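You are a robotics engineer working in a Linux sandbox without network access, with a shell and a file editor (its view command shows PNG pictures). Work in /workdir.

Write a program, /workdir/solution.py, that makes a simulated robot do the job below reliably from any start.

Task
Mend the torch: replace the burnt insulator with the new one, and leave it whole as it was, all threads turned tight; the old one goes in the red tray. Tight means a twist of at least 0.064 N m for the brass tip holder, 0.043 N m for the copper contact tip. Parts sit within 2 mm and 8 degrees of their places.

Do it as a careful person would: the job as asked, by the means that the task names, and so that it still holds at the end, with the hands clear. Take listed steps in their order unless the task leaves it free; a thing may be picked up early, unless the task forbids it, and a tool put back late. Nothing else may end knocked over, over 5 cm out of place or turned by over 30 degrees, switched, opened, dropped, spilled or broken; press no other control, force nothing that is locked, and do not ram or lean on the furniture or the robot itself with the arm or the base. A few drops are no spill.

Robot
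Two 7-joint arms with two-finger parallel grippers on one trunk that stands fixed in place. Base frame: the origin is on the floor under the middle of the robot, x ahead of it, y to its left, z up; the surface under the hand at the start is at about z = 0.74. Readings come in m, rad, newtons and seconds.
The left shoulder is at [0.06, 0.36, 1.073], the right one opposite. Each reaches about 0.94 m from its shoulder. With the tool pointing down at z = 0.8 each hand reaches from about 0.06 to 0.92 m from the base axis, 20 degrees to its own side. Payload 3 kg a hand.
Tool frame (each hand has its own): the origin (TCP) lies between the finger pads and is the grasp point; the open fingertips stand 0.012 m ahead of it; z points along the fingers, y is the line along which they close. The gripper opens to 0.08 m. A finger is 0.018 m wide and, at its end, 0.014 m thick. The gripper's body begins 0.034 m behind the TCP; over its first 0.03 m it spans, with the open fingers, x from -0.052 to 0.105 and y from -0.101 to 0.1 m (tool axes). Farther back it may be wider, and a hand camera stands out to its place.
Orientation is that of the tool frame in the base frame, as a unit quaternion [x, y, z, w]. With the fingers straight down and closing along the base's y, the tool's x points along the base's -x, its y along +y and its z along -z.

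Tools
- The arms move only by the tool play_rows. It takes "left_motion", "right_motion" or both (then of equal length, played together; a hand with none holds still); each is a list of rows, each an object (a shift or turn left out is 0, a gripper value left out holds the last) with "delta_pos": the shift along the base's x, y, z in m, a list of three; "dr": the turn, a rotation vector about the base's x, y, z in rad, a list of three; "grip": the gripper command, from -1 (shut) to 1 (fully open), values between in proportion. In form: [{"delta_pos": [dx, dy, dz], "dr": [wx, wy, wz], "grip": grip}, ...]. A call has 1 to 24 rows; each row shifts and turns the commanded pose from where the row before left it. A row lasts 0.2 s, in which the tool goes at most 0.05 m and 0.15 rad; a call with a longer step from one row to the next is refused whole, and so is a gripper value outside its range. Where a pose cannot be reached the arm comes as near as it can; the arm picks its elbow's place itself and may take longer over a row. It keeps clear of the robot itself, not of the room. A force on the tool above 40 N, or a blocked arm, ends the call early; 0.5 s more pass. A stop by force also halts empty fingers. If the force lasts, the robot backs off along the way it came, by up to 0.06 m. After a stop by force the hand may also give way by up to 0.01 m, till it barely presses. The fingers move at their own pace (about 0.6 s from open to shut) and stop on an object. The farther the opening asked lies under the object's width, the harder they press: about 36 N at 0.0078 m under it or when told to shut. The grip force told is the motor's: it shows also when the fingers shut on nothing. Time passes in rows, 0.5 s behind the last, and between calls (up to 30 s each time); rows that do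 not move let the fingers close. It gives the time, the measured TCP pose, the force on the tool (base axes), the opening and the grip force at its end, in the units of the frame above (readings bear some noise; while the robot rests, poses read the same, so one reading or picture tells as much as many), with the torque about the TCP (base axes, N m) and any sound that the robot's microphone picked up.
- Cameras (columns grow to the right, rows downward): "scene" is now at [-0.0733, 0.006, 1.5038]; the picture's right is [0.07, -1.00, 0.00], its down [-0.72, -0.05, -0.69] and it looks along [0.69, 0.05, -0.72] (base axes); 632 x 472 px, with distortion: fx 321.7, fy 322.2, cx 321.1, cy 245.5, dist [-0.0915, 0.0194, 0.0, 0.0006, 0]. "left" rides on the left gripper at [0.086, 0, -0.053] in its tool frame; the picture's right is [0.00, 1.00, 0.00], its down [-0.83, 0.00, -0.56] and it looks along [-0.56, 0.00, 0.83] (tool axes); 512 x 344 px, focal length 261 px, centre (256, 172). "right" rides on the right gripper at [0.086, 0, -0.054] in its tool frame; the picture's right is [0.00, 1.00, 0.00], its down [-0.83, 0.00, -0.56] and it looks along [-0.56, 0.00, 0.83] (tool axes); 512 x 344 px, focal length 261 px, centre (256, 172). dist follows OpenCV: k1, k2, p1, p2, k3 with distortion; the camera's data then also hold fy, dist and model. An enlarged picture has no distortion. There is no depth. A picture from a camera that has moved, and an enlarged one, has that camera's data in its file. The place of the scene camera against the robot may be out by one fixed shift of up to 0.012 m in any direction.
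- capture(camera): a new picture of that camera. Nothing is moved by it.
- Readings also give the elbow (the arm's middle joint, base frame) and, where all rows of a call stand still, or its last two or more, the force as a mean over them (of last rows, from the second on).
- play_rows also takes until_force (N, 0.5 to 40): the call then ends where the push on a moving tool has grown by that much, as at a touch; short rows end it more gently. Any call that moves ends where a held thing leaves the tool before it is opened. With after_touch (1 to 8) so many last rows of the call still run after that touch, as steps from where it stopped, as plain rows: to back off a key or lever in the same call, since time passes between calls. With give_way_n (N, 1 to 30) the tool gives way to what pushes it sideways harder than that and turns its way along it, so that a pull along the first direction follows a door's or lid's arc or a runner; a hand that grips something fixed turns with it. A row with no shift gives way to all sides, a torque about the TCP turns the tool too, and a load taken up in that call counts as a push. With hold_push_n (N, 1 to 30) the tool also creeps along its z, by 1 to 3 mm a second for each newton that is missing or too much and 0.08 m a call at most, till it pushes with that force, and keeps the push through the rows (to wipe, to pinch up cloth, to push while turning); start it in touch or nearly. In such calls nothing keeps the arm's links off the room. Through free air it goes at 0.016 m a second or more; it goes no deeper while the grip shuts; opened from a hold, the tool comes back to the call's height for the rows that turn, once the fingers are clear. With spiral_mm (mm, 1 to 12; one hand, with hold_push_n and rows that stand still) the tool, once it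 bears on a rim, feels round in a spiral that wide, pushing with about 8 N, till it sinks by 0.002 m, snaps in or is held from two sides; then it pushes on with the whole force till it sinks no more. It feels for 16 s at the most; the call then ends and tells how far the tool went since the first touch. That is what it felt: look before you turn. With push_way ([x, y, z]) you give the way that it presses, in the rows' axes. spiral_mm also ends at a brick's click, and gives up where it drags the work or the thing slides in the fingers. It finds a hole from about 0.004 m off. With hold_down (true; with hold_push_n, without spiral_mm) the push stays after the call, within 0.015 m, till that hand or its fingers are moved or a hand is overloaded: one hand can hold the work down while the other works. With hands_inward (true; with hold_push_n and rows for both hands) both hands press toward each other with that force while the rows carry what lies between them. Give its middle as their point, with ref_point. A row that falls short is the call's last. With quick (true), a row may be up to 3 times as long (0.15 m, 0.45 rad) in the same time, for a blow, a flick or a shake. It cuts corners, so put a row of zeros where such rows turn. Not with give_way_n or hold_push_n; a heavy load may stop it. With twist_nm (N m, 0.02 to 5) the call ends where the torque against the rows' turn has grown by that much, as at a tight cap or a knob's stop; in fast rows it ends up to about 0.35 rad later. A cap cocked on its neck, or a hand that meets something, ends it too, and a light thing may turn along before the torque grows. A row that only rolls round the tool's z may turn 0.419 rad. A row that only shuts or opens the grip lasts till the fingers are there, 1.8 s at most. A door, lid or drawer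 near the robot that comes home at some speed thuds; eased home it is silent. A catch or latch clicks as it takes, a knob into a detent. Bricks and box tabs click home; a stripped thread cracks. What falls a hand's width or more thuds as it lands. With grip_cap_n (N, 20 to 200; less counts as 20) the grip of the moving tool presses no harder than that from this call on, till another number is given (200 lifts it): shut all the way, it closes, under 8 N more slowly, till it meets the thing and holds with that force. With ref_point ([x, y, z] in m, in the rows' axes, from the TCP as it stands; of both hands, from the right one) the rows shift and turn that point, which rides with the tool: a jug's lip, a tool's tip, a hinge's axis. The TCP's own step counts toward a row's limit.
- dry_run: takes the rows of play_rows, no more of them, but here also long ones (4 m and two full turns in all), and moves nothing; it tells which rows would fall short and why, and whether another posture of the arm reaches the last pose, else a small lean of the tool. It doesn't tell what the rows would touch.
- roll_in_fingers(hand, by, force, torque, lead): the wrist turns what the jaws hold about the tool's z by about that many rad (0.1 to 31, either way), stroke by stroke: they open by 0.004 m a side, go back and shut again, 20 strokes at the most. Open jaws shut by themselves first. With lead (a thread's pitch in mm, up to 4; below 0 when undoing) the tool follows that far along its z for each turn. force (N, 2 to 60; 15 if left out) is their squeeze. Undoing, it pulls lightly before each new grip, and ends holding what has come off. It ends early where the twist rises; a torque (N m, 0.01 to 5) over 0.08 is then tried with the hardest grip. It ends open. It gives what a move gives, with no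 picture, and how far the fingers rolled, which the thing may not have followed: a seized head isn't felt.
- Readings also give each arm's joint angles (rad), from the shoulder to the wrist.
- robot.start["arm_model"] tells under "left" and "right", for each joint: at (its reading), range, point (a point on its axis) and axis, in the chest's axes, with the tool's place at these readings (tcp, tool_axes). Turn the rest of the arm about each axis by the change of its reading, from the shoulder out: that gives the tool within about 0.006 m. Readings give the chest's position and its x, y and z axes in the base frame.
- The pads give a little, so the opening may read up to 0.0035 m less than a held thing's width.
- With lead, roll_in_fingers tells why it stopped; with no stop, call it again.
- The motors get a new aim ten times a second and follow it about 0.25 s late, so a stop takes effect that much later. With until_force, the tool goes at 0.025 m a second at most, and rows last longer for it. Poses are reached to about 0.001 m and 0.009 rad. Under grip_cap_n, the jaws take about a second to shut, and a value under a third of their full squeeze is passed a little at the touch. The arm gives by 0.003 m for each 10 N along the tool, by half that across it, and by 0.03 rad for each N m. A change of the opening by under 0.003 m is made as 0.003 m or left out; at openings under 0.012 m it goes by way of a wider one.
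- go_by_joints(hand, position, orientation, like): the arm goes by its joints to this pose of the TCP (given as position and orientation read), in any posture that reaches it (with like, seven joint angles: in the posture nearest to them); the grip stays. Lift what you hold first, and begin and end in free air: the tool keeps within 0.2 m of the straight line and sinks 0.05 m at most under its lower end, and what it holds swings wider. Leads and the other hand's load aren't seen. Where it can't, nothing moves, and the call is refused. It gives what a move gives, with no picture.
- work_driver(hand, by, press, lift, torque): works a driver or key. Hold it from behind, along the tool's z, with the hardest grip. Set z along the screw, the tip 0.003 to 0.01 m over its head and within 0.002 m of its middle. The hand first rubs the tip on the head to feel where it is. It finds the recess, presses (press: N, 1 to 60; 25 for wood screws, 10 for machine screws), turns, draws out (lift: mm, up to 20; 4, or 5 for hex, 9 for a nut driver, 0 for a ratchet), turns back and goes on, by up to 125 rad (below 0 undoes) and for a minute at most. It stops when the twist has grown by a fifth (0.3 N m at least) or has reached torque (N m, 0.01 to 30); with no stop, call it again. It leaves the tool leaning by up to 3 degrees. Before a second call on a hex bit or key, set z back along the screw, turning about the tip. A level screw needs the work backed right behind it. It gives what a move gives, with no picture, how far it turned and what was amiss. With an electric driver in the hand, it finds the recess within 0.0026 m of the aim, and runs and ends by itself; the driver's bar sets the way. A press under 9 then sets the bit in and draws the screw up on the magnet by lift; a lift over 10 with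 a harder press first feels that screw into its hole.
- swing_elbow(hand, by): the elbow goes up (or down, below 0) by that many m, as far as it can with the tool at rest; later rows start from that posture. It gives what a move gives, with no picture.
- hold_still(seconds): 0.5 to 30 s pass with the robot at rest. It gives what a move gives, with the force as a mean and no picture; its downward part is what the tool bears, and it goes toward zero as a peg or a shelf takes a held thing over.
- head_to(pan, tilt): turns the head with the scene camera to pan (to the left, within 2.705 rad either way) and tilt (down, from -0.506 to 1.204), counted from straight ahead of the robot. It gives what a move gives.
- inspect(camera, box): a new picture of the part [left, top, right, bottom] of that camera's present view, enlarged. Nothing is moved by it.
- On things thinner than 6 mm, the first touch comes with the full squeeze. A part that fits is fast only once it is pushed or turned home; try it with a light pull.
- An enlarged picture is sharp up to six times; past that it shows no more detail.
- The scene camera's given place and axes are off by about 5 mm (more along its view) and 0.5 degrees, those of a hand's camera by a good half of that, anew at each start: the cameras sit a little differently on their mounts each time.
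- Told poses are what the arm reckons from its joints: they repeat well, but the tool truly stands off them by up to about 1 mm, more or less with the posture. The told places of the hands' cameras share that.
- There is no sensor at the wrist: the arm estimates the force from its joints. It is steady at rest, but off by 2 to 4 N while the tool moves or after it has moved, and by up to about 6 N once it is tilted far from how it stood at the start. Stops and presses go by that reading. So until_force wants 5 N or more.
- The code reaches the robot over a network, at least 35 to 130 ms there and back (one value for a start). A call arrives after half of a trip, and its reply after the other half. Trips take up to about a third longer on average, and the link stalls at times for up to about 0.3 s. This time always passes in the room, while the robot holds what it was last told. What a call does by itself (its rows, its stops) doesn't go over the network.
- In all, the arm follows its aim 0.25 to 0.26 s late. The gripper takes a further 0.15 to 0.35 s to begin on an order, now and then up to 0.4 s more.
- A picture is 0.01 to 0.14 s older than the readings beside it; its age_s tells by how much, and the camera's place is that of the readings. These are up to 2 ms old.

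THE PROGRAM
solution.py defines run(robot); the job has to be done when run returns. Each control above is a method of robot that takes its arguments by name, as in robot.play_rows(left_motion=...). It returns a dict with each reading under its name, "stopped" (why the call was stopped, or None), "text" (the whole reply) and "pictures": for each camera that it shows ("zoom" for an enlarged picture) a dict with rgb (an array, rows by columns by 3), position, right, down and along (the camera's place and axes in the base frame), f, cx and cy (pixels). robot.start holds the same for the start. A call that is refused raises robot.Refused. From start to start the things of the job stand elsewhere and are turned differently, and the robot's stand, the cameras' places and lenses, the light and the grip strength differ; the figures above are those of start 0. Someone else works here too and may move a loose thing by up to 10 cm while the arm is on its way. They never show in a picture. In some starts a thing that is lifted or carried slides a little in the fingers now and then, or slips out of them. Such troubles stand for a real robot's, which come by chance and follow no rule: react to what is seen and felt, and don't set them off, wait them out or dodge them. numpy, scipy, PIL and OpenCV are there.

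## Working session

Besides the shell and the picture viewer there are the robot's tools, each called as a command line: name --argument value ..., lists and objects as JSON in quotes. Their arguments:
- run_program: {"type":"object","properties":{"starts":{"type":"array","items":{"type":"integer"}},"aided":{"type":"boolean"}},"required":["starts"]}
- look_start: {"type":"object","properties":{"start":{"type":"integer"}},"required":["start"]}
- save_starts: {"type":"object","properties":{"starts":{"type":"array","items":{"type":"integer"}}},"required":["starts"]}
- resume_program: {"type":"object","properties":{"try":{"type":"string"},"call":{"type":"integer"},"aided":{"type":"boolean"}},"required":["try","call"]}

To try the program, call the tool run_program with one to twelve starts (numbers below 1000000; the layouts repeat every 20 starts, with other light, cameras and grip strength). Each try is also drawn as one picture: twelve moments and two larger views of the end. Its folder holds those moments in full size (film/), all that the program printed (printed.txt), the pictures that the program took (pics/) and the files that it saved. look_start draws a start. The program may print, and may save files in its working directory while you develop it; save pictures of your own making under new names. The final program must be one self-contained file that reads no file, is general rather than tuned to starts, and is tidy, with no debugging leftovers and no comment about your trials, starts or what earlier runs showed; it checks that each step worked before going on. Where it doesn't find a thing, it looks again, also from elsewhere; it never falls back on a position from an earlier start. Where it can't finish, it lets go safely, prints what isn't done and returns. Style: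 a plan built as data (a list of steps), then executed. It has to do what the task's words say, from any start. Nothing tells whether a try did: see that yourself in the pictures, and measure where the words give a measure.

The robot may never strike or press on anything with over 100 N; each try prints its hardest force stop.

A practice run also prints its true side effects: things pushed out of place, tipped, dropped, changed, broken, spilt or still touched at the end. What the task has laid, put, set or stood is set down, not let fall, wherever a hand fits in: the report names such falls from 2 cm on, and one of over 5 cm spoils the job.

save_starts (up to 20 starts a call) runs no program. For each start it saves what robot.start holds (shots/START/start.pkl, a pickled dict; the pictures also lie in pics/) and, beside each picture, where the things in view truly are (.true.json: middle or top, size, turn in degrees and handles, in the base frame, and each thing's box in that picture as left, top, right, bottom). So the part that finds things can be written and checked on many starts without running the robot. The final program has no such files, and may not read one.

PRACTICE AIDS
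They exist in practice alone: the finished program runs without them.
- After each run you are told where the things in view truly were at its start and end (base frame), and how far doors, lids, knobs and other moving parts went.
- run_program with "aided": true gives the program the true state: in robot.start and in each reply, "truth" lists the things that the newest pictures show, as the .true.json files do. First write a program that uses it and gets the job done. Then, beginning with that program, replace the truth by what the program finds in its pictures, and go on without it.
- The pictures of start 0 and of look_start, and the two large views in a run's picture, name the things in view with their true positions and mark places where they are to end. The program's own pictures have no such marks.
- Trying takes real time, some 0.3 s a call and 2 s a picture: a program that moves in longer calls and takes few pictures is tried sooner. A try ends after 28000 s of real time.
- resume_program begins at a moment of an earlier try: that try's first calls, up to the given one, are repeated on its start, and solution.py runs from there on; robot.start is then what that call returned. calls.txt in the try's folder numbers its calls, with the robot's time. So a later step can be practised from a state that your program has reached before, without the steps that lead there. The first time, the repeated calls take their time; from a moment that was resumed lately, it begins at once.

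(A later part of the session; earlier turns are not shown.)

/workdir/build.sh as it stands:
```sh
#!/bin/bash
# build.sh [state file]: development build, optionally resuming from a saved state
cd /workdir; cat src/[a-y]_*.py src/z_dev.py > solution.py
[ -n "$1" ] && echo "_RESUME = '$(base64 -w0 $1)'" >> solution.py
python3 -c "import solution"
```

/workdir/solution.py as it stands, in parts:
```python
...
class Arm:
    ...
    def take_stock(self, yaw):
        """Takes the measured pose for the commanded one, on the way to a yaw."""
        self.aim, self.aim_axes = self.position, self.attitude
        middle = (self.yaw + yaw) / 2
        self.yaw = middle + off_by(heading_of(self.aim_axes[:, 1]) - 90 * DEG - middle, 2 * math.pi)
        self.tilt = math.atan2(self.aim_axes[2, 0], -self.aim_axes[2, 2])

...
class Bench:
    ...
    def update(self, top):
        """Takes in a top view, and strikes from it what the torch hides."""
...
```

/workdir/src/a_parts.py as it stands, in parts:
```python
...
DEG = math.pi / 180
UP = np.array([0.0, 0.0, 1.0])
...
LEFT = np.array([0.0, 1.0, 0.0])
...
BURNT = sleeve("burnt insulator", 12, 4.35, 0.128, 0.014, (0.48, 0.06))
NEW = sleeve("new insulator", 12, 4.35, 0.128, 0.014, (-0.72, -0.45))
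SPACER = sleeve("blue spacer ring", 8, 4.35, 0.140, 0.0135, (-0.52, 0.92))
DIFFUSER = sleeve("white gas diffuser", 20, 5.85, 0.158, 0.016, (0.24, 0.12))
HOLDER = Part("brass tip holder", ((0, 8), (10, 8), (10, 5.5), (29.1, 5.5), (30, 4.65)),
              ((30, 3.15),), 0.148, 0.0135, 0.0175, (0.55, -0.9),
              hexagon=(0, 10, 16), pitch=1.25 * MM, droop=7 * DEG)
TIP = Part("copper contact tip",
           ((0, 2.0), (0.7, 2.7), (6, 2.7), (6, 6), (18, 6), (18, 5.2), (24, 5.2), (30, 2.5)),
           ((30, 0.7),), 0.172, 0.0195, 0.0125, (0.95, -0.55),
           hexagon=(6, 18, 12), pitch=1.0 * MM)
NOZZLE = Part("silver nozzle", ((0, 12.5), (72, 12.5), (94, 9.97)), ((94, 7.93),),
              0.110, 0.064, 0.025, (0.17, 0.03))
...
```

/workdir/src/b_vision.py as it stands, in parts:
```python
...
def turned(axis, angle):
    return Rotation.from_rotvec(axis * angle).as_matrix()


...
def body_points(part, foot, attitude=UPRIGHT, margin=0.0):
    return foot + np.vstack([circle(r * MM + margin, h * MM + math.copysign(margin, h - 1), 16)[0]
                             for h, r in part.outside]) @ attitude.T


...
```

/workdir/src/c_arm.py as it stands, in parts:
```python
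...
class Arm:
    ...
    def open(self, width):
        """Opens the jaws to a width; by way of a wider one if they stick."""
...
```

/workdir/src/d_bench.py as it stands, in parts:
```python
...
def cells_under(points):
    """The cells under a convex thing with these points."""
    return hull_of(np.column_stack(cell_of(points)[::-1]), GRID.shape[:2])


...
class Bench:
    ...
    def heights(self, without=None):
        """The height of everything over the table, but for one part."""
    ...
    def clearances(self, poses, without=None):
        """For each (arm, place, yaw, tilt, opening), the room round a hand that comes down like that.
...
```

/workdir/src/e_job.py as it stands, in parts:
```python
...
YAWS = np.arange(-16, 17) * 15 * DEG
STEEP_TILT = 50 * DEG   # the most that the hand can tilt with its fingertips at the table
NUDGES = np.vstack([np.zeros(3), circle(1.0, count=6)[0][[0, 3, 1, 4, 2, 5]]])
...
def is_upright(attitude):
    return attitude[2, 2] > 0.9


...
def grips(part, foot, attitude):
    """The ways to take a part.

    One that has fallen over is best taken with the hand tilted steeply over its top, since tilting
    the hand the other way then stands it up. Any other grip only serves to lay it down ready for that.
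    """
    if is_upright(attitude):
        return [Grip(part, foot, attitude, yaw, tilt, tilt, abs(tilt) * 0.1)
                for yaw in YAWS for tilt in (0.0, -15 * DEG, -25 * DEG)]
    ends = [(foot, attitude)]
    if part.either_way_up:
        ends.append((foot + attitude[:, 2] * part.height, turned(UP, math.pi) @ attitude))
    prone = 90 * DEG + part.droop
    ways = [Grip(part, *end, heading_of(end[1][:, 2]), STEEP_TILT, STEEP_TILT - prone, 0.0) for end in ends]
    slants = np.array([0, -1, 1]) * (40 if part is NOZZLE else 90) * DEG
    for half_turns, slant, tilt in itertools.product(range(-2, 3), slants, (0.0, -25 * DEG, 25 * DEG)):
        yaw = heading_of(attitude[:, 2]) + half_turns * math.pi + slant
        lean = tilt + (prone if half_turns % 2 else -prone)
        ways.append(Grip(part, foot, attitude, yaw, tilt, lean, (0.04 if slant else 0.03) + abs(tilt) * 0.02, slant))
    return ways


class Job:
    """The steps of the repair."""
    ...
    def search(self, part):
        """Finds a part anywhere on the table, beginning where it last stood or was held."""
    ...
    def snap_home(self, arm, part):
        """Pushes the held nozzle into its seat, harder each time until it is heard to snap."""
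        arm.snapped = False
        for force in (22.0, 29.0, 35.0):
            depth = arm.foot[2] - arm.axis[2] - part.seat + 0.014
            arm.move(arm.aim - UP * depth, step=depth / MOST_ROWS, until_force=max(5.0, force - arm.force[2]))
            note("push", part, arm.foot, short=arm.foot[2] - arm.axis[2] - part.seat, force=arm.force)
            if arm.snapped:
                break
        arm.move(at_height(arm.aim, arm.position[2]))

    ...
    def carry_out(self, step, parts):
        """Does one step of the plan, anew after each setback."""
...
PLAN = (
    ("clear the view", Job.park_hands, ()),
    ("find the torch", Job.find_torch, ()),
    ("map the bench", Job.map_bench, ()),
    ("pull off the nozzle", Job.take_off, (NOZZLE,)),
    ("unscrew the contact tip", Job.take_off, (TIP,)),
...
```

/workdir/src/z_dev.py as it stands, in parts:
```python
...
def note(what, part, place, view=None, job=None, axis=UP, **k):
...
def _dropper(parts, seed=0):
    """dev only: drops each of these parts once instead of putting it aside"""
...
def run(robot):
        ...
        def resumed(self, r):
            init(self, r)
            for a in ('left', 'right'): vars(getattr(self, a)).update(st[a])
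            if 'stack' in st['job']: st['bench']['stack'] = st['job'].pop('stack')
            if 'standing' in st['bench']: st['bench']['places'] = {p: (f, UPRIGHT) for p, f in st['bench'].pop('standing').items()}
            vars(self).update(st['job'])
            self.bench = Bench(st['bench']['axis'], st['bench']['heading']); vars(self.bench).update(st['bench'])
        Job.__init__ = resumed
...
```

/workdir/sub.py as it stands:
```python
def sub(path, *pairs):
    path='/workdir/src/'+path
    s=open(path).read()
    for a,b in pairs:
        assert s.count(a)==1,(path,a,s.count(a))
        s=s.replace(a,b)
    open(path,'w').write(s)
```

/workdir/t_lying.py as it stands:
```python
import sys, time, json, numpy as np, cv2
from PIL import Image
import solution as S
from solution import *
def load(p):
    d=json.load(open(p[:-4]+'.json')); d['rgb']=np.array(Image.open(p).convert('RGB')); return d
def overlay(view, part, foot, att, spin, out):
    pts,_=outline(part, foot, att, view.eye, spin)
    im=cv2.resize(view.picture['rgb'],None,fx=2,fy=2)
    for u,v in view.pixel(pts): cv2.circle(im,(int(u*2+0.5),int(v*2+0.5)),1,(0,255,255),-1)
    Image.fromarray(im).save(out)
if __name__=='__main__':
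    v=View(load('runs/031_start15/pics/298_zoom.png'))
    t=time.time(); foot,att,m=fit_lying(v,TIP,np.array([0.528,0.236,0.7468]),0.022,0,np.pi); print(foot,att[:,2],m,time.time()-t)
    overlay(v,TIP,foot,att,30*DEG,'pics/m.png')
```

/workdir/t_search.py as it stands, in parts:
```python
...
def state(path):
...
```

```bash
cd /workdir; ./build.sh; cat > t_cover.py <<'EOF'
import sys, glob, itertools
from t_search import *
from multiprocessing import Pool
from PIL import ImageDraw
def trial(args):
    path, k = args
    job = state(path); job.missed=[]
    rng=np.random.default_rng(k)
    part=[NEW,SPACER,DIFFUSER,HOLDER,TIP,NOZZLE][k%6]
    job.bench.stack=[BURNT,SPACER,HOLDER,DIFFUSER,TIP,NOZZLE][:[0,1,3,2,4,5][k%6]]
    job.bench.places.pop(part,None)
    h=job.bench.heights()
    while True:
        r,a=rng.uniform(0.03,0.14),rng.uniform(0,2*np.pi)
        mid=job.left.axis+[r*np.cos(a),r*np.sin(a),part.radius]
        att=turned(UP,rng.uniform(-np.pi,np.pi))@turned(LEFT,90*DEG+part.droop)
        foot=mid-att[:,2]*part.height/2
        if h[cells_under(body_points(part,foot,att))].max()==0: break
    ways=list(itertools.product(job.arms,grips(part,foot,att)))
    room=job.bench.clearances([(arm,g.place,g.yaw,g.tilt,g.opening) for arm,g in ways],part)
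    sq=np.array([g.slant==0 for _,g in ways])
    return k%6, r, a, room[sq].max(), room.max()
if __name__=='__main__':
    paths=[sorted(glob.glob(f'runs/050_start{s}/state*'))[7] for s in (1017,1012,1014,1016,1018)]
    res=np.array(Pool(2).map(trial,[(paths[k%5],k) for k in range(600)]))
    for p in range(6):
        x=res[res[:,0]==p]; print(p,len(x),'square ok',(x[:,3]>=0).mean().round(2),'any ok',(x[:,4]>=0).mean().round(2),'brush',((x[:,4]<0)&(x[:,4]>-.5)).mean().round(2),'none',(x[:,4]<-.5).mean().round(2))
    im=Image.new('RGB',(620,620),'white'); d=ImageDraw.Draw(im)
    for p,r,a,_,room in res:
        u,v=310-r*np.sin(a)*2000,310-r*np.cos(a)*2000
        d.ellipse([u-4,v-4,u+4,v+4],fill='green' if room>=0 else 'orange' if room>-.5 else 'red')
    d.ellipse([285,285,335,335],outline='black'); im.save('pics/m.png')
EOF
time python3 t_cover.py
```

```text
0 100 square ok 0.34 any ok 0.53 brush 0.09 none 0.38
1 100 square ok 0.49 any ok 0.61 brush 0.11 none 0.28
2 100 square ok 0.39 any ok 0.54 brush 0.12 none 0.34
3 100 square ok 0.39 any ok 0.58 brush 0.17 none 0.25
4 100 square ok 0.37 any ok 0.51 brush 0.21 none 0.28
5 100 square ok 0.44 any ok 0.71 brush 0.11 none 0.18
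real	0m15.129s
user	0m28.159s
sys	0m1.341s
```

View /workdir/pics/m.png

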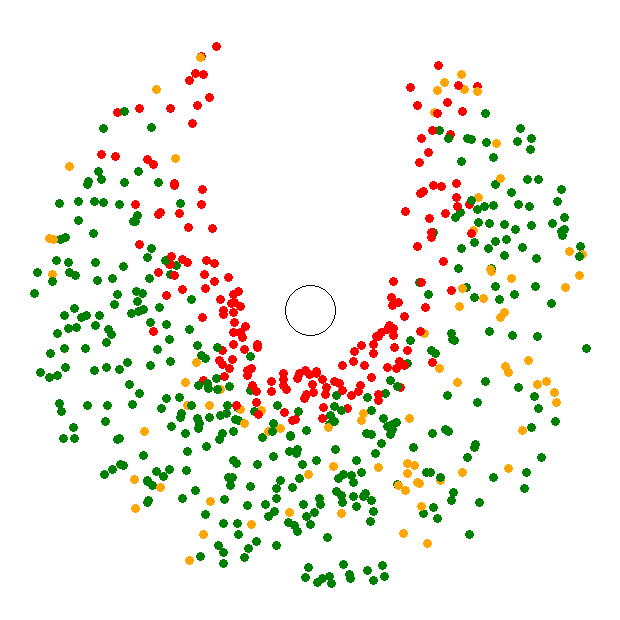

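```bash
cd /workdir; cat > /tmp/s.py <<'EOF'
import glob,re,pickle,zlib,numpy as np
seen=set()
for R in sorted(glob.glob('runs/0[2-5]*')):
    try: L=open(R+'/log.txt').read().split('\n'); st=pickle.loads(zlib.decompress(open(sorted(glob.glob(R+'/state*'))[0],'rb').read()))
    except Exception: continue
    ax=st['left']['axis']*1e3
    for i,l in enumerate(L):
        if 'SLIP' in l and 'has left' in l:
            for m in L[i+1:i+12]:
                g=re.match(r'\[\d+\] identify (\w+) @\[(.*?)\].*up=([-\d.]+) tint=([\d.]+) out=True',m)
                if g and float(g[4])<0.42 and max(map(float,re.search(r'match=\[(.*?)\]',m)[1].split()))>0.25:
                    p=np.array(g[2].split(),float)-ax
                    key=(R.split('_')[1],g[1],round(p[0]/10))
                    if key not in seen: seen.add(key); print(R[5:],g[1],p[:2].round(),round(np.hypot(*p[:2])),'up' if float(g[3])>.9 else 'lying')
                    break
EOF
python3 /tmp/s.py; sed -i 's/itertools.product(range(-2, 3), slants, (0.0, -25 \* DEG, 25 \* DEG))/itertools.product(range(-2, 3), slants, TILTS)/; s/^STEEP_TILT = /TILTS = np.array([0, -15, -25, -35, 15, 25, 37, 49]) * DEG\nSTEEP_TILT = /' src/e_job.py; ./build.sh; time python3 t_cover.py
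```

```text
033_start19 holder [-90. 158.] 182 lying
033_start19 diffus [-120.   78.] 143 up
044_start59 ring [-107.   -8.] 107 lying
044_start7 nozzle [-94. 216.] 236 lying
044_start7 nozzle [-110.  237.] 261 lying
047_start59 ring [-219.  323.] 390 lying
047_start59 ring [-236.  -77.] 248 up
050_start1017 insula [-37.  66.] 75 lying
0 100 square ok 0.4 any ok 0.58 brush 0.11 none 0.31
1 100 square ok 0.49 any ok 0.63 brush 0.11 none 0.26
2 100 square ok 0.46 any ok 0.59 brush 0.14 none 0.27
3 100 square ok 0.44 any ok 0.61 brush 0.17 none 0.22
4 100 square ok 0.4 any ok 0.54 brush 0.2 none 0.26
5 100 square ok 0.46 any ok 0.74 brush 0.1 none 0.16
real	0m15.954s
user	0m30.170s
sys	0m1.267s
```

View /workdir/pics/m.png

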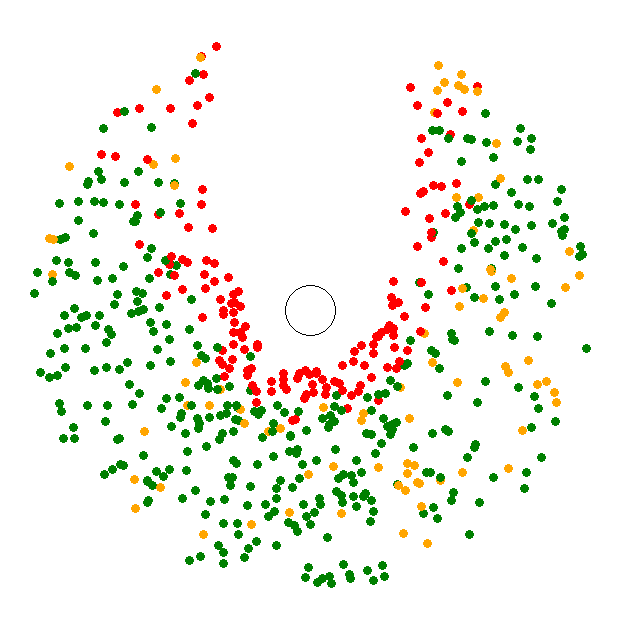

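```bash
cd /workdir; python3 - <<'EOF'
from sub import sub
sub('e_job.py', ("TILTS = np.array([0, -15, -25, -35, 15, 25, 37, 49]) * DEG", "TILTS = np.array([0, -25, 25, -35, 35]) * DEG"))
sub('z_dev.py', ("            vars(self).update(st['job'])\n", "            vars(self).update(st['job']); self.missed = []\n"))
EOF
./build.sh runs/050_start1017/state_0347.pkl
cat >> solution.py <<'EOF'
def _EXP(job):
    arm = job.left
    job.bench.places.pop(NEW, None)
    arm.held = None; arm.take_stock(0.0)
    job.search(NEW)
    for title, step, parts in _PLAN[9:11]:
        note("step", None, None, title=title, job=job)
        job.carry_out(step, parts)
_PLAN = PLAN
EOF
```

```text
(no output)
```

resume_program --try "runs/050_start1017" --call 385 --aided true

```text
start 1017: the program ran to its end; ended at 792 s after 143 calls; force stops 0; side effects: none; picture: runs/051_start1017/film.png
truly, at the start (base frame, m): new insulator middle [0.534, 0.051, 0.746], turned -142.0 degrees; copper contact tip middle [0.55, -0.03, 0.927], turned -90.0 degrees; silver nozzle middle [0.55, -0.03, 0.897], turned -90.0 degrees; mig scrap top [0.44, -0.107, 0.744], turned -1.0 degrees
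truly, at the end (base frame, m): new insulator middle [0.549, -0.03, 0.874], turned -119.0 degrees; blue spacer ring middle [0.55, -0.031, 0.884], turned -75.0 degrees; white gas diffuser middle [0.43, 0.051, 0.75], turned -90.0 degrees; brass tip holder middle [0.397, 0.008, 0.755], turned 3.0 degrees; copper contact tip middle [0.572, 0.145, 0.761], turned 120.0 degrees; silver nozzle middle [0.4, 0.36, 0.787], turned -90.0 degrees; burnt insulator middle [0.444, -0.107, 0.75], turned -91.0 degrees; mig scrap top [0.44, -0.106, 0.744], turned -1.0 degrees; red tray middle [0.44, -0.106, 0.752], turned -1.0 degrees; torch leaflet middle [0.896, -0.029, 0.873], turned -87.0 degrees; grooved yellow roller middle [0.525, 0.28, 0.746], turned -90.0 degrees; grooved yellow roller middle [0.593, 0.28, 0.746], turned -90.0 degrees; plain black roller middle [0.525, 0.35, 0.746], turned -90.0 degrees; grooved blue roller middle [0.593, 0.35, 0.746], turned -90.0 degrees; red axle cap middle [0.661, 0.35, 0.746], turned -90.0 degrees
The torch is mended.
calls 490 time 792.1 real 148
```

```bash
cd /workdir; cut -c1-200 runs/051_start1017/log.txt
```

```text
== [351] t=567.4 experiment
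[361] identify insula @[513.9 36.6 748.8] err=[-0.1 1. -0.2] tilt=90 yaw=124.0 match=[0.19 0.57] up=0.0 tint=0.16 out=True
== [361] t=590.8 fit the new insulator
[363] room insula @[518.9 40. 756. ] room=22.0 pose=[-55.5 -25. ] opening=26.0 arm=left
[368] lying insula @[513.4 36.6 748.8] err=[-0.6 1. -0.2] tilt=90 yaw=124.0 match=0.57 tint=0.03 heading=34.5
[376] room insula @[410.1 155.8 755.5] room=22.0 pose=[-60. -25.] opening=26.0 arm=left
[380] room insula @[388.1 167.8 755.5] room=22.0 pose=[-60. -25.] opening=26.0 arm=left
[393] lying insula @[383.3 165.5 748.8] err=[ 0.5 0.5 -0.2] tilt=90 yaw=120.0 match=0.55 tint=0.23 heading=29.76
[395] room insula @[393.7 171.5 755.9] room=22.0 pose=[29.76 50. ] opening=32.0 arm=left
[400] lying insula @[382.6 165. 748.8] err=[-0.2 0. -0.2] tilt=90 yaw=120.0 match=0.62 tint=0.03 heading=29.76
[408] room insula @[339. 63. 755.8] room=22.0 pose=[-135. -34.] opening=32.0 arm=left
[412] room insula @[339. 63. 755.8] room=22.0 pose=[-135. -34.] opening=32.0 arm=left
[426] sight insula @[335.7 57.9 739.8] err=[ 0.7 0.9 -0.2] tilt=0 yaw=-118.0 match=0.61 tint=0.09 moved=[ 1.21 -0.01 0. ]
[428] room insula @[335.7 57.9 753.8] room=22.0 pose=[0. 0.] opening=32.0 arm=left
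[432] sight insula @[334.9 57.3 739.8] err=[-0.1 0.3 -0.2] tilt=0 yaw=-118.0 match=0.58 tint=0.24 moved=[-0.76 -0.54 0. ]
[435] sight insula @[334.9 57.5 739.8] err=[-0.1 0.5 -0.2] tilt=0 yaw=-118.0 match=0.57 tint=0.17 moved=[-0.02 0.18 0. ]
[440] sight insula @[334.9 57.5 739.8] err=[-0.1 0.5 -0.2] tilt=0 yaw=-118.0 match=0.54 tint=0.16 moved=[-0.03 0.01 0. ]
[447] in hand insula @[550.2 -29.8 907.9] err=[ 1.2 0.2 -1.1] tilt=0 yaw=-119.0 match=0.51 moved=[0. 0.34 0.91]
[449] probe insula @[550.7 -29.6 891.3] moved=[ 0.32 0.08 -2.5 ] force=[ 1.7 0.8 -0.6]
[453] down insula @[550.9 -29.8 867.5] short=-0.3 force=[0.4 1.4 0.2]
[457] sight insula @[550.4 -30. 867. ] err=[ 1.4 -0. -1. ] tilt=0 yaw=-119.0 match=0.36 tint=0.11 moved=[-0. -0.29 -3.73]
== [457] t=748.8 fit the spacer
[460] room ring @[462.9 96. 753.3] room=22.0 pose=[15. 0.] opening=32.0 arm=left
[464] sight ring @[462.9 96.1 739.8] err=[-0.1 0.1 -0.2] tilt=0 yaw=-76.0 match=0.6 tint=0.12 moved=[0.06 0.14 0. ]
[467] sight ring @[462.3 96.3 739.8] err=[-0.7 0.3 -0.2] tilt=0 yaw=-76.0 match=0.61 tint=0.09 moved=[-0.66 0.12 0. ]
[471] sight ring @[462.2 96.2 739.8] err=[-0.8 0.2 -0.2] tilt=0 yaw=-76.0 match=0.61 tint=0.11 moved=[-0.63 -0.25 0. ]
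[478] in hand ring @[550.5 -30. 908.9] err=[ 0.5 1. -0.1] tilt=0 yaw=-75.0 match=0.54 moved=[-0. -0.52 -0.53]
[485] probe ring @[550.4 -29.7 890.7] moved=[-0.03 0.01 -3.1 ] force=[2. 0.6 1.9]
[486] down ring @[550.4 -29.6 879.3] short=-0.5 force=[-0.9 1.5 3.5]
[490] sight ring @[550.4 -29.8 879. ] err=[ 0.4 1.2 -1. ] tilt=0 yaw=-75.0 match=0.45 tint=0.14 moved=[ 0.02 -0.09 -3.78]
```

```bash
cd /workdir; python3 - <<'EOF'
from sub import sub
sub('e_job.py', ("""        for force in (22.0, 29.0, 35.0):
            depth = arm.foot[2] - arm.axis[2] - part.seat + 0.014
""", """        for force, beyond in ((22.0, 0.007), (29.0, 0.010), (35.0, 0.014)):
            depth = (arm.aim + arm.attitude @ arm.offset - arm.axis)[2] - part.seat + beyond
"""))
EOF
./build.sh
cat >> solution.py <<'EOF'
_plain_grips = grips; _forced = set(); _take = Job.take
def grips(part, foot, attitude):
    ways = _plain_grips(part, foot, attitude)
    if not is_upright(attitude) and part not in _forced:
        ways = [w if w.slant else replace(w, drawback=0.2) for w in ways]
    return ways
def take(job, part):
    lying = not is_upright(job.bench.places[part][1])
    arm = _take(job, part)
    if lying: _forced.add(part)
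    return arm
Job.take = take
_run2 = run
def run(robot):
    k = int(abs(robot.start['left_position'][0]) * 1e4) % 2
    _dropper([NOZZLE, DIFFUSER, SPACER] if k else [TIP, HOLDER, BURNT])
    _run2(robot)
EOF
python3 -c "import solution"
```

```text
(no output)
```

run_program --starts '[60,61,62,63,64,65,66,67]' --aided true

```text
start 60: the program ran to its end; ended at 1570 s after 1093 calls; force stops 0; side effects: none; picture: runs/052_start60/film.png
truly, at the start (base frame, m): new insulator middle [0.547, 0.157, 0.746], turned 47.0 degrees; copper contact tip middle [0.55, 0.02, 0.927], turned -90.0 degrees; silver nozzle middle [0.55, 0.02, 0.897], turned -90.0 degrees; mig scrap top [0.537, -0.125, 0.744], turned 152.0 degrees; red tray middle [0.537, -0.125, 0.752], turned 152.0 degrees; grooved yellow roller middle [0.525, 0.33, 0.746], turned -90.0 degrees; long plain rib middle [0.602, -0.49, 0.77], turned -90.0 degrees; grooved yellow roller middle [0.593, 0.33, 0.746], turned -90.0 degrees
truly, at the end (base frame, m): silver nozzle middle [0.55, 0.02, 0.897], turned 165.0 degrees; burnt insulator middle [0.542, -0.125, 0.75], turned -90.0 degrees; mig scrap top [0.537, -0.125, 0.744], turned 152.0 degrees; grooved blue roller middle [0.525, 0.47, 0.746], turned -90.0 degrees; plain black roller middle [0.525, 0.4, 0.746], turned -90.0 degrees; long plain rib middle [0.602, -0.49, 0.77], turned -90.0 degrees
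Trying again: dropped on purpose.
Trying again: dropped on purpose.
Trying again: dropped on purpose.
Trying again: the white gas diffuser does not go onto the torch.
Trying again: the white gas diffuser has slid in the fingers.
Trying again: the white gas diffuser has slid in the fingers.
Trying again: the white gas diffuser is no longer where it stood.
The torch is mended.
calls 1093 time 1570.1 real 1071

start 61: the program ran to its end; ended at 1331 s after 932 calls; force stops 0; side effects: none; picture: runs/052_start61/film.png
truly, at the start (base frame, m): new insulator middle [0.671, 0.208, 0.746], turned 147.0 degrees; silver nozzle middle [0.6, 0.12, 0.897], turned -90.0 degrees; mig scrap top [0.555, 0.051, 0.744], turned -154.0 degrees; long plain rib middle [0.652, -0.39, 0.77], turned -90.0 degrees
truly, at the end (base frame, m): copper contact tip middle [0.6, 0.12, 0.927], turned -179.0 degrees; silver nozzle middle [0.6, 0.12, 0.897], turned -90.0 degrees; burnt insulator middle [0.559, 0.048, 0.75], turned -42.0 degrees; mig scrap top [0.554, 0.049, 0.744], turned -152.0 degrees
Trying again: dropped on purpose.
Trying again: dropped on purpose.
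Trying again: the right arm does not reach [0.44 0.19 1.  ].
The torch is mended.
calls 932 time 1331.0 real 875

start 62: the program ran to its end; ended at 735 s after 487 calls; force stops 1, the hardest at 40 N; side effects: none; picture: runs/052_start62/film.png
truly, at the start (base frame, m): new insulator middle [0.554, -0.243, 0.746], turned 84.0 degrees; silver nozzle middle [0.55, -0.08, 0.897], turned -90.0 degrees; mig scrap top [0.471, -0.06, 0.744], turned 44.0 degrees; long plain rib middle [0.602, -0.59, 0.77], turned -90.0 degrees; long holed plate middle [0.654, -0.59, 0.77], turned -90.0 degrees
truly, at the end (base frame, m): 
Trying again: dropped on purpose.
Trying again: dropped on purpose.
Trying again: dropped on purpose.
Trying again: the blue spacer ring is no longer where it was.
Trying again: something is in the way of the fingers at the blue spacer ring.
Trying again: the blue spacer ring is no longer where it was.
Trying again: something is in the way of the fingers at the blue spacer ring.
Stopped: the left arm was stopped: stopped in row 8 (left hand): the force on the tool passed its limit at 40 N (the readings are from after the stop); the commanded pose is now the measured one. Not done: lift off the spacer; put the burnt insulator in the tray; fit the new insulator; fit the spacer; screw the tip holder tight; fit the diffuser; screw the contact tip tight; push the nozzle on; check the tray; take the hands away
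calls 487 time 735.1 real 470

start 63: the program ran to its end; ended at 1433 s after 1007 calls; force stops 1, the hardest at 40 N; side effects: none; picture: runs/052_start63/film.png
truly, at the start (base frame, m): new insulator middle [0.56, 0.188, 0.746], turned 93.0 degrees; copper contact tip middle [0.55, 0.07, 0.927], turned -90.0 degrees; silver nozzle middle [0.55, 0.07, 0.897], turned -90.0 degrees; mig scrap top [0.568, -0.104, 0.744], turned 74.0 degrees; red tray middle [0.568, -0.104, 0.752], turned 74.0 degrees
truly, at the end (base frame, m): silver nozzle middle [0.55, 0.07, 0.897], turned -135.0 degrees; burnt insulator middle [0.574, -0.102, 0.75], turned -45.0 degrees; mig scrap top [0.568, -0.104, 0.744], turned 74.0 degrees; plain black roller middle [0.525, 0.45, 0.746], turned -90.0 degrees; grooved blue roller middle [0.525, 0.52, 0.746], turned -90.0 degrees; grooved yellow roller middle [0.525, 0.38, 0.746], turned -90.0 degrees
Trying again: dropped on purpose.
Trying again: dropped on purpose.
Trying again: dropped on purpose.
Trying again: the copper contact tip has slid in the fingers.
The torch is mended.
calls 1007 time 1433.0 real 979

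start 64: the program ran to its end; ended at 401 s after 257 calls; force stops 0; side effects: none; picture: runs/052_start64/film.png
truly, at the start (base frame, m): new insulator middle [0.534, 0.049, 0.746], turned 3.0 degrees; copper contact tip middle [0.55, 0.12, 0.927], turned -90.0 degrees; silver nozzle middle [0.55, 0.12, 0.897], turned -90.0 degrees; mig scrap top [0.57, -0.048, 0.744], turned -63.0 degrees; red tray middle [0.57, -0.048, 0.752], turned -63.0 degrees; torch leaflet middle [0.898, 0.095, 0.873], turned -90.0 degrees
truly, at the end (base frame, m): new insulator middle [0.534, 0.049, 0.746], turned 3.0 degrees; blue spacer ring middle [0.55, 0.12, 0.884], turned -90.0 degrees; white gas diffuser middle [0.55, 0.12, 0.908], turned -90.0 degrees; brass tip holder middle [0.55, 0.12, 0.903], turned -90.0 degrees; copper contact tip middle [0.522, 0.289, 0.746], turned -90.0 degrees; silver nozzle middle [0.4, 0.51, 0.787], turned -89.0 degrees; burnt insulator middle [0.55, 0.12, 0.874], turned -90.0 degrees; mig scrap top [0.57, -0.048, 0.744], turned -63.0 degrees; plain black roller middle [0.525, 0.5, 0.746], turned -90.0 degrees; grooved yellow roller middle [0.525, 0.43, 0.746], turned -90.0 degrees; grooved blue roller middle [0.525, 0.57, 0.746], turned -90.0 degrees
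Trying again: dropped on purpose.
Trying again: something is in the way of the fingers at the copper contact tip.
Trying again: something is in the way of the fingers at the copper contact tip.
Trying again: something is in the way of the fingers at the copper contact tip.
Trying again: something is in the way of the fingers at the copper contact tip.
Trying again: something is in the way of the fingers at the copper contact tip.
Trying again: something is in the way of the fingers at the copper contact tip.
Trying again: something is in the way of the fingers at the copper contact tip.
Stopped: too many setbacks. Not done: unscrew the contact tip; lift off the diffuser; unscrew the tip holder; lift off the spacer; put the burnt insulator in the tray; fit the new insulator; fit the spacer; screw the tip holder tight; fit the diffuser; screw the contact tip tight; push the nozzle on; check the tray; take the hands away
calls 257 time 401.2 real 251

start 65: the program ran to its end; ended at 1358 s after 938 calls; force stops 0; side effects: none; picture: runs/052_start65/film.png
truly, at the start (base frame, m): new insulator middle [0.662, -0.023, 0.746], turned 152.0 degrees; copper contact tip middle [0.55, 0.12, 0.927], turned -90.0 degrees; silver nozzle middle [0.55, 0.12, 0.897], turned -90.0 degrees; mig scrap top [0.538, -0.028, 0.744], turned -73.0 degrees; red tray middle [0.538, -0.028, 0.752], turned -73.0 degrees; grooved yellow roller middle [0.525, 0.43, 0.746], turned -90.0 degrees
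truly, at the end (base frame, m): copper contact tip middle [0.55, 0.12, 0.927], turned -121.0 degrees; silver nozzle middle [0.55, 0.12, 0.897], turned 174.0 degrees; burnt insulator middle [0.542, -0.028, 0.75], turned -134.0 degrees; mig scrap top [0.538, -0.028, 0.744], turned -73.0 degrees; plain black roller middle [0.525, 0.5, 0.746], turned -90.0 degrees; grooved yellow roller middle [0.525, 0.43, 0.746], turned -90.0 degrees; grooved blue roller middle [0.525, 0.57, 0.746], turned -90.0 degrees
Trying again: dropped on purpose.
Trying again: dropped on purpose.
Trying again: dropped on purpose.
Trying again: the brass tip holder is no longer where it stood.
The torch is mended.
calls 938 time 1358.4 real 885

start 66: the program ran to its end; ended at 496 s after 320 calls; force stops 0; side effects: none; picture: runs/052_start66/film.png
truly, at the start (base frame, m): new insulator middle [0.621, 0.109, 0.746], turned -72.0 degrees; copper contact tip middle [0.55, 0.02, 0.927], turned -90.0 degrees; silver nozzle middle [0.55, 0.02, 0.897], turned -90.0 degrees; mig scrap top [0.532, -0.096, 0.744], turned -99.0 degrees
truly, at the end (base frame, m): new insulator middle [0.621, 0.109, 0.746], turned -72.0 degrees; blue spacer ring middle [0.55, 0.02, 0.884], turned -90.0 degrees; white gas diffuser middle [0.512, 0.049, 0.749], turned 171.0 degrees; brass tip holder middle [0.55, 0.02, 0.903], turned -90.0 degrees; copper contact tip middle [0.572, 0.195, 0.761], turned 120.0 degrees; silver nozzle middle [0.399, 0.409, 0.787], turned 172.0 degrees; burnt insulator middle [0.55, 0.02, 0.874], turned -90.0 degrees; mig scrap top [0.532, -0.096, 0.744], turned -99.0 degrees; grooved blue roller middle [0.525, 0.47, 0.746], turned -90.0 degrees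; plain black roller middle [0.525, 0.4, 0.746], turned -90.0 degrees; long plain rib middle [0.602, -0.49, 0.77], turned -90.0 degrees
Trying again: dropped on purpose.
Trying again: dropped on purpose.
Stopped: there is no room for the hand at the white gas diffuser. Not done: lift off the diffuser; unscrew the tip holder; lift off the spacer; put the burnt insulator in the tray; fit the new insulator; fit the spacer; screw the tip holder tight; fit the diffuser; screw the contact tip tight; push the nozzle on; check the tray; take the hands away
calls 320 time 496.2 real 336

start 67: the program ran to its end; ended at 935 s after 603 calls; force stops 0; side effects: mig burnt is still touched; picture: runs/052_start67/film.png
truly, at the start (base frame, m): new insulator middle [0.558, -0.006, 0.746], turned 0.0 degrees; copper contact tip middle [0.6, -0.08, 0.927], turned -90.0 degrees; silver nozzle middle [0.6, -0.08, 0.897], turned -90.0 degrees; mig scrap top [0.678, -0.253, 0.744], turned -90.0 degrees; grooved yellow roller middle [0.575, 0.23, 0.746], turned -90.0 degrees; grooved yellow roller middle [0.643, 0.23, 0.746], turned -90.0 degrees; plain black roller middle [0.575, 0.3, 0.746], turned -90.0 degrees; grooved blue roller middle [0.643, 0.3, 0.746], turned -90.0 degrees; red axle cap middle [0.711, 0.3, 0.746], turned -90.0 degrees
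truly, at the end (base frame, m): new insulator middle [0.558, -0.006, 0.746], turned 0.0 degrees; blue spacer ring middle [0.492, 0.052, 0.744], turned -45.0 degrees; white gas diffuser middle [0.48, 0.0, 0.75], turned -90.0 degrees; brass tip holder middle [0.457, -0.081, 0.755], turned 119.0 degrees; copper contact tip middle [0.623, 0.095, 0.761], turned -60.0 degrees; silver nozzle middle [0.451, 0.31, 0.787], turned -90.0 degrees; burnt insulator middle [0.33, 0.479, 1.121], turned -45.0 degrees; mig scrap top [0.678, -0.253, 0.744], turned -90.0 degrees
Trying again: dropped on purpose.
Trying again: dropped on purpose.
Trying again: dropped on purpose.
Stopped: there is no room for the hand at the burnt insulator. Not done: put the burnt insulator in the tray; fit the new insulator; fit the spacer; screw the tip holder tight; fit the diffuser; screw the contact tip tight; push the nozzle on; check the tray; take the hands away
While withdrawing: there is no room for the hand at the burnt insulator.
calls 603 time 935.3 real 616
```

```bash
cd /workdir; echo "## 62"; sed -n '/lift off the spacer/,$p' runs/052_start62/log.txt | cut -c1-180; echo "## 64"; sed -n '/DROPPED/,$p' runs/052_start64/log.txt | cut -c1-180 | head -22; echo "## 67"; sed -n '/put the burnt/,$p' runs/052_start67/log.txt | cut -c1-180; echo "## 66"; tail -6 runs/052_start66/log.txt | cut -c1-180
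```

```text
## 62
== [395] t=581.5 lift off the spacer
[401] sight ring @[549.9 -79. 880.7] err=[-1.1 1. 0.7] tilt=0 yaw=-90.0 match=0.45 tint=0.13 moved=[ 0. 0.56 -5.95]
   [413] heard: thud
DROPPED [('blue space', [0.38, 0.04, 0.997], -151.0, 80)]
[415] SLIP why=dropped on purpose
[423] identify ring @[487.9 -44.8 743.7] match=[0.68] up=1.0 tint=1.27 out=True
[427] identify ring @[516.3 542.9 748.7] match=[0.11 0.29] up=0.0 tint=0.23 out=True
[429] room ring @[520.2 542.5 753.2] room=-16.3 pose=[-94.5 0. ] opening=22.0 arm=left
[434] lying ring @[512.3 544.9 748.7] match=0.35 tint=1.12 heading=-1.5
[434] SLIP why=the blue spacer ring is no longer where it was
[440] identify ring @[524.2 542.7 748.7] match=[0.11 0.3 ] up=0.0 tint=0.18 out=True
[442] room ring @[520.2 542.9 753.2] room=-15.5 pose=[-93. 0.] opening=22.0 arm=left
[446] lying ring @[527.6 544. 748.7] match=0.41 tint=0.43 heading=177.0
[449] SLIP why=something is in the way of the fingers at the blue spacer ring
[454] identify ring @[515.3 542.5 748.7] match=[0.11 0.31] up=0.0 tint=0.19 out=True
[456] room ring @[519.3 542.3 753.2] room=-15.5 pose=[-93. 0.] opening=22.0 arm=left
[460] lying ring @[512.1 542.9 748.7] match=0.34 tint=1.03 heading=1.5
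[460] SLIP why=the blue spacer ring is no longer where it was
[465] identify ring @[523.6 542.9 748.7] match=[0.1 0.31] up=0.0 tint=0.15 out=True
[467] room ring @[519.6 543.1 753.2] room=-15.5 pose=[-91.5 0. ] opening=22.0 arm=left
[471] lying ring @[527.1 544.5 748.7] match=0.44 tint=0.15 heading=-180.0
[474] SLIP why=something is in the way of the fingers at the blue spacer ring
[480] identify ring @[523.5 543. 748.7] match=[0.1 0.3] up=0.0 tint=0.17 out=True
[482] room ring @[519.5 543.1 753.2] room=-15.6 pose=[-91.5 0. ] opening=22.0 arm=left
   [485] STOP stopped in row 8 (left hand): the force on the tool passed its limit at 40 N (the readings are from after the stop); the commanded pose is n
## 64
DROPPED [('copper con', [0.522, 0.289, 0.746], -90.0, 90)]
[160] SLIP why=dropped on purpose
[165] identify tip @[537.9 289. 747.2] err=[0.9 0. 1.2] tilt=90 yaw=-90.0 match=[0.26 0.38] up=0.0 tint=0.13 out=True
[167] room tip @[522.9 289. 754.7] room=-9.7 pose=[-90. 0.] opening=44.0 arm=left
[171] lying tip @[538. 289.7 747.2] err=[1. 0.7 1.2] tilt=90 yaw=-90.0 match=0.32 tint=0.0 heading=-180.0
[174] SLIP why=something is in the way of the fingers at the copper contact tip
[178] identify tip @[537.4 289.2 747.2] err=[0.4 0.2 1.2] tilt=90 yaw=-90.0 match=[0.26 0.37] up=0.0 tint=0.12 out=True
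[181] room tip @[522.4 289.2 754.7] room=-9.7 pose=[-90. 0.] opening=44.0 arm=left
[185] lying tip @[538.1 289.5 747.2] err=[1.1 0.5 1.2] tilt=90 yaw=-90.0 match=0.32 tint=0.02 heading=-180.0
[188] SLIP why=something is in the way of the fingers at the copper contact tip
[192] identify tip @[537.7 289.4 747.2] err=[0.7 0.4 1.2] tilt=90 yaw=-90.0 match=[0.26 0.39] up=0.0 tint=0.12 out=True
[194] room tip @[522.7 289.4 754.7] room=-9.7 pose=[-90. 0.] opening=44.0 arm=left
[198] lying tip @[538. 289.6 747.2] err=[1. 0.6 1.2] tilt=90 yaw=-90.0 match=0.33 tint=0.07 heading=-180.0
[201] SLIP why=something is in the way of the fingers at the copper contact tip
[205] identify tip @[537.6 289.4 747.2] err=[0.6 0.4 1.2] tilt=90 yaw=-90.0 match=[0.26 0.4 ] up=0.0 tint=0.12 out=True
[207] room tip @[522.6 289.4 754.7] room=-9.7 pose=[-90. 0.] opening=44.0 arm=left
[211] lying tip @[538. 289.6 747.2] err=[1. 0.6 1.2] tilt=90 yaw=-90.0 match=0.33 tint=0.01 heading=-180.0
[214] SLIP why=something is in the way of the fingers at the copper contact tip
[219] identify tip @[537.7 289.4 747.2] err=[0.7 0.4 1.2] tilt=90 yaw=-90.0 match=[0.26 0.38] up=0.0 tint=0.12 out=True
[221] room tip @[522.7 289.4 754.7] room=-9.7 pose=[-90. 0.] opening=44.0 arm=left
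[225] lying tip @[538.1 289.3 747.2] err=[1.1 0.3 1.2] tilt=90 yaw=-90.0 match=0.32 tint=0.03 heading=-180.0
[228] SLIP why=something is in the way of the fingers at the copper contact tip
## 67
== [495] t=751.0 put the burnt insulator in the tray
[502] sight insula @[599.3 -81.1 867.5] err=[-0.7 -1.1 -0.5] tilt=0 yaw=-90.0 match=0.26 tint=0.01 moved=[ 0. -0.3 -12.86]
   [513] heard: thud
DROPPED [('burnt insu', [0.411, 0.153, 0.749], 67.0, 90)]
[516] SLIP why=dropped on purpose
[523] identify insula @[404.8 154.9 749.6] err=[-0.8 -0.6 0.6] tilt=90 yaw=67.0 match=[0.14 0.45] up=0.0 tint=0.06 out=True
[525] room insula @[410.2 152.4 754.1] room=22.0 pose=[-114. 0.] opening=26.0 arm=left
[529] lying insula @[405.3 155.3 749.6] err=[-0.3 -0.3 0.6] tilt=90 yaw=67.0 match=0.39 tint=0.12 heading=-25.5
[537] room insula @[366.2 63.4 754.7] room=22.0 pose=[-75. 0.] opening=26.0 arm=left
[540] room insula @[366.2 63.4 754.7] room=22.0 pose=[-75. 0.] opening=26.0 arm=left
[551] lying insula @[358.7 61.9 749.6] err=[-0.5 -0.6 0.6] tilt=90 yaw=105.0 match=0.41 tint=0.14 heading=15.28
[553] room insula @[370.3 65. 756.8] room=22.0 pose=[15.28 50. ] opening=32.0 arm=left
[558] lying insula @[358.9 61.8 749.6] err=[-0.3 -0.8 0.6] tilt=90 yaw=105.0 match=0.43 tint=0.04 heading=13.78
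[566] room insula @[393. 55. 756.6] room=22.0 pose=[-135. -34.] opening=32.0 arm=left
[570] room insula @[393. 55. 756.6] room=22.0 pose=[-135. -34.] opening=32.0 arm=left
[585] sight insula @[386.1 48.9 740.6] err=[-0.9 -0.1 0.6] tilt=0 yaw=-45.0 match=0.47 tint=0.1 moved=[-1.44 -1.23 0. ]
[587] room insula @[386.1 48.9 754.6] room=22.0 pose=[0. 0.] opening=32.0 arm=left
[591] sight insula @[386.6 48.9 740.6] err=[-0.4 -0.1 0.6] tilt=0 yaw=-45.0 match=0.43 tint=0.04 moved=[0.52 0.07 0. ]
[594] sight insula @[386.4 48.6 740.6] err=[-0.6 -0.4 0.6] tilt=0 yaw=-45.0 match=0.4 tint=0.05 moved=[-0.24 -0.32 0. ]
[598] sight insula @[386. 48.5 740.6] err=[-1. -0.5 0.6] tilt=0 yaw=-45.0 match=0.37 tint=0.05 moved=[-0.59 -0.1 0. ]
## 66
== [291] t=448.0 lift off the diffuser
[296] sight diffus @[550.7 20.7 900. ] err=[0.7 0.7 2. ] tilt=0 yaw=-89.0 match=0.63 tint=0.01 moved=[-0. 0.05 -9.35]
   [308] heard: thud
DROPPED [('white gas ', [0.512, 0.049, 0.749], 171.0, 90)]
[310] SLIP why=dropped on purpose
[316] identify diffus @[514.3 59. 750.4] err=[0.8 0.2 1.4] tilt=90 yaw=171.0 match=[0.18 0.81] up=0.0 tint=0.19 out=True
```

```bash
cd /workdir; cat > /tmp/s.py <<'EOF'
import glob,re,numpy as np,collections
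T=collections.defaultdict(list)
for R in sorted(glob.glob('runs/0[3-5]*')):
    try: L=open(R+'/log.txt').read().split('\n')
    except Exception: continue
    for m in L:
        g=re.match(r'\[\d+\] identify (\w+) @\[(.*?)\]( err=\[(.*?)\])?.*match=\[(.*?)\] up=([-\d.]+) tint=([\d.]+) out=(\w+)',m)
        if g and float(g[7])<0.42 and g[8]=='True':
            ok=g[4] and np.linalg.norm(np.array(g[4].split(),float))<6
            T[(g[1],'true' if ok else 'unknown' if not g[4] else 'false','up' if float(g[6])>.9 else 'lying')].append(max(map(float,g[5].split())))
for k in sorted(T): print(k,len(T[k]),sorted(T[k])[:6],max(T[k]))
EOF
python3 /tmp/s.py; for s in 60 61 63 65; do echo "## $s"; grep -E "DROPPED|SLIP|STOP|room.*opening=(22|26|34|44|67)" runs/052_start$s/log.txt | cut -c1-170; done
```

```text
('diffus', 'true', 'lying') 4 [0.68, 0.76, 0.8, 0.81] 0.81
('diffus', 'true', 'up') 2 [0.65, 0.66] 0.66
('diffus', 'unknown', 'lying') 1 [0.03] 0.03
('diffus', 'unknown', 'up') 1 [0.67] 0.67
('holder', 'true', 'lying') 3 [0.39, 0.42, 0.42] 0.42
('holder', 'true', 'up') 1 [0.42] 0.42
('holder', 'unknown', 'up') 1 [0.43] 0.43
('insula', 'true', 'lying') 3 [0.45, 0.56, 0.57] 0.57
('insula', 'true', 'up') 96 [0.52, 0.52, 0.53, 0.53, 0.53, 0.53] 0.67
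('nozzle', 'false', 'up') 7 [0.28, 0.28, 0.29, 0.29, 0.29, 0.31] 0.33
('nozzle', 'true', 'lying') 7 [0.43, 0.46, 0.51, 0.52, 0.53, 0.53] 0.53
('ring', 'true', 'lying') 10 [0.57, 0.59, 0.59, 0.59, 0.59, 0.6] 0.61
('ring', 'true', 'up') 3 [0.64, 0.65, 0.65] 0.65
('ring', 'unknown', 'lying') 5 [0.29, 0.3, 0.3, 0.31, 0.31] 0.31
('ring', 'unknown', 'up') 3 [0.63, 0.64, 0.66] 0.66
('tip', 'true', 'lying') 9 [0.36, 0.37, 0.38, 0.38, 0.38, 0.38] 0.44
## 60
DROPPED [('silver noz', [0.386, 0.325, 0.753], 131.0, 90)]
[87] SLIP why=dropped on purpose
[94] room nozzle @[387.8 321.2 753.6] room=22.0 pose=[2. 0.] opening=67.0 arm=left
[260] room tip @[591.1 191.6 772.5] room=22.0 pose=[0. 0.] opening=26.5 arm=left
DROPPED [('white gas ', [0.423, 0.144, 0.749], 17.0, 90)]
[300] SLIP why=dropped on purpose
[307] room diffus @[422.3 142.3 753.6] room=22.0 pose=[16.5 0. ] opening=34.0 arm=left
[317] room diffus @[418.2 121.6 753.8] room=22.0 pose=[-60. 0.] opening=34.0 arm=left
[320] room diffus @[418.2 121.6 753.8] room=22.0 pose=[-60. 0.] opening=34.0 arm=left
DROPPED [('blue space', [0.466, 0.185, 0.744], 121.0, 180)]
[491] SLIP why=dropped on purpose
[772] SLIP why=the white gas diffuser does not go onto the torch
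[805] SLIP why=the white gas diffuser has slid in the fingers
[839] SLIP why=the white gas diffuser has slid in the fingers
[858] SLIP why=the white gas diffuser is no longer where it stood
[938] room tip @[572.1 194.4 765.6] room=14.0 pose=[0. 0.] opening=26.5 arm=left
## 61
DROPPED [('copper con', [0.475, 0.179, 0.746], 32.0, 90)]
[173] SLIP why=dropped on purpose
[180] room tip @[476.1 178.5 754.1] room=22.0 pose=[33. 0.] opening=44.0 arm=left
[192] room tip @[463.8 221.2 753.9] room=22.0 pose=[-45. 0.] opening=44.0 arm=left
[195] room tip @[463.8 221.2 753.9] room=22.0 pose=[-45. 0.] opening=44.0 arm=left
[208] room tip @[465.9 223.3 756.7] room=22.0 pose=[43.21 50. ] opening=26.5 arm=left
[224] room tip @[644.7 301.2 769.8] room=22.0 pose=[-135. -40.] opening=26.5 arm=left
[256] room tip @[623.2 295.4 766.1] room=22.0 pose=[0. 0.] opening=26.5 arm=left
[274] room tip @[638.4 294.4 772.1] room=22.0 pose=[0. 0.] opening=26.5 arm=left
DROPPED [('brass tip ', [0.656, -0.006, 0.748], -82.0, 99)]
[387] SLIP why=dropped on purpose
[394] room holder @[655.9 -5.5 756.8] room=2.0 pose=[-85.5 25. ] opening=44.0 arm=left
[405] room holder @[361.4 155.4 756.3] room=22.0 pose=[-60. 25.] opening=44.0 arm=left
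[410] room holder @[443.6 271.3 756.3] room=22.0 pose=[-45. 25.] opening=44.0 arm=left
[412] room holder @[443.6 271.3 756.3] room=22.0 pose=[-45. 25.] opening=44.0 arm=left
[535] SLIP why=the right arm does not reach [0.44 0.19 1. ]
[782] room tip @[622.4 295.6 766.1] room=22.0 pose=[0. 0.] opening=26.5 arm=left
## 63
DROPPED [('silver noz', [0.432, 0.418, 0.753], -88.0, 90)]
[86] SLIP why=dropped on purpose
[93] room nozzle @[430.7 418.9 754.3] room=22.0 pose=[-39. 0.] opening=67.0 arm=left
[252] room tip @[587.1 242.3 772.2] room=22.0 pose=[0. 0.] opening=26.5 arm=left
DROPPED [('white gas ', [0.406, 0.156, 0.749], 174.0, 90)]
[295] SLIP why=dropped on purpose
[302] room diffus @[404.5 156.9 754.3] room=22.0 pose=[-6. 0.] opening=34.0 arm=left
[314] room diffus @[418.1 173.8 754. ] room=22.0 pose=[-60. 0.] opening=34.0 arm=left
[317] room diffus @[418.1 173.8 754. ] room=22.0 pose=[-60. 0.] opening=34.0 arm=left
DROPPED [('blue space', [0.55, 0.07, 0.884], -90.0, 0)]
[488] SLIP why=dropped on purpose
[812] room tip @[572.5 245.7 766.3] room=22.0 pose=[0. 0.] opening=26.5 arm=left
[832] SLIP why=the copper contact tip has slid in the fingers
[835] room tip @[587.1 242. 772.4] room=22.0 pose=[0. 0.] opening=26.5 arm=left
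[857] room tip @[572.9 246.9 766.3] room=22.0 pose=[0. 0.] opening=26.5 arm=left
## 65
DROPPED [('silver noz', [0.439, 0.416, 0.753], -116.0, 90)]
[85] SLIP why=dropped on purpose
[92] room nozzle @[437. 414.4 754.7] room=22.0 pose=[12. 0.] opening=67.0 arm=left
[243] room tip @[591.3 293.3 772.5] room=22.0 pose=[0. 0.] opening=26.5 arm=left
DROPPED [('white gas ', [0.32, 0.081, 0.749], 134.0, 90)]
[281] SLIP why=dropped on purpose
[288] room diffus @[319.2 81. 757.3] room=22.0 pose=[-46.5 25. ] opening=34.0 arm=left
[301] room diffus @[418.2 223.8 757.7] room=22.0 pose=[-45. 25.] opening=34.0 arm=left
[305] room diffus @[418.2 223.8 757.7] room=22.0 pose=[-45. 25.] opening=34.0 arm=left
DROPPED [('blue space', [0.55, 0.12, 0.884], -90.0, 0)]
[471] SLIP why=dropped on purpose
[622] SLIP why=the brass tip holder is no longer where it stood
[783] room tip @[572.1 295.4 766.7] room=4.0 pose=[0. 0.] opening=26.5 arm=left
```

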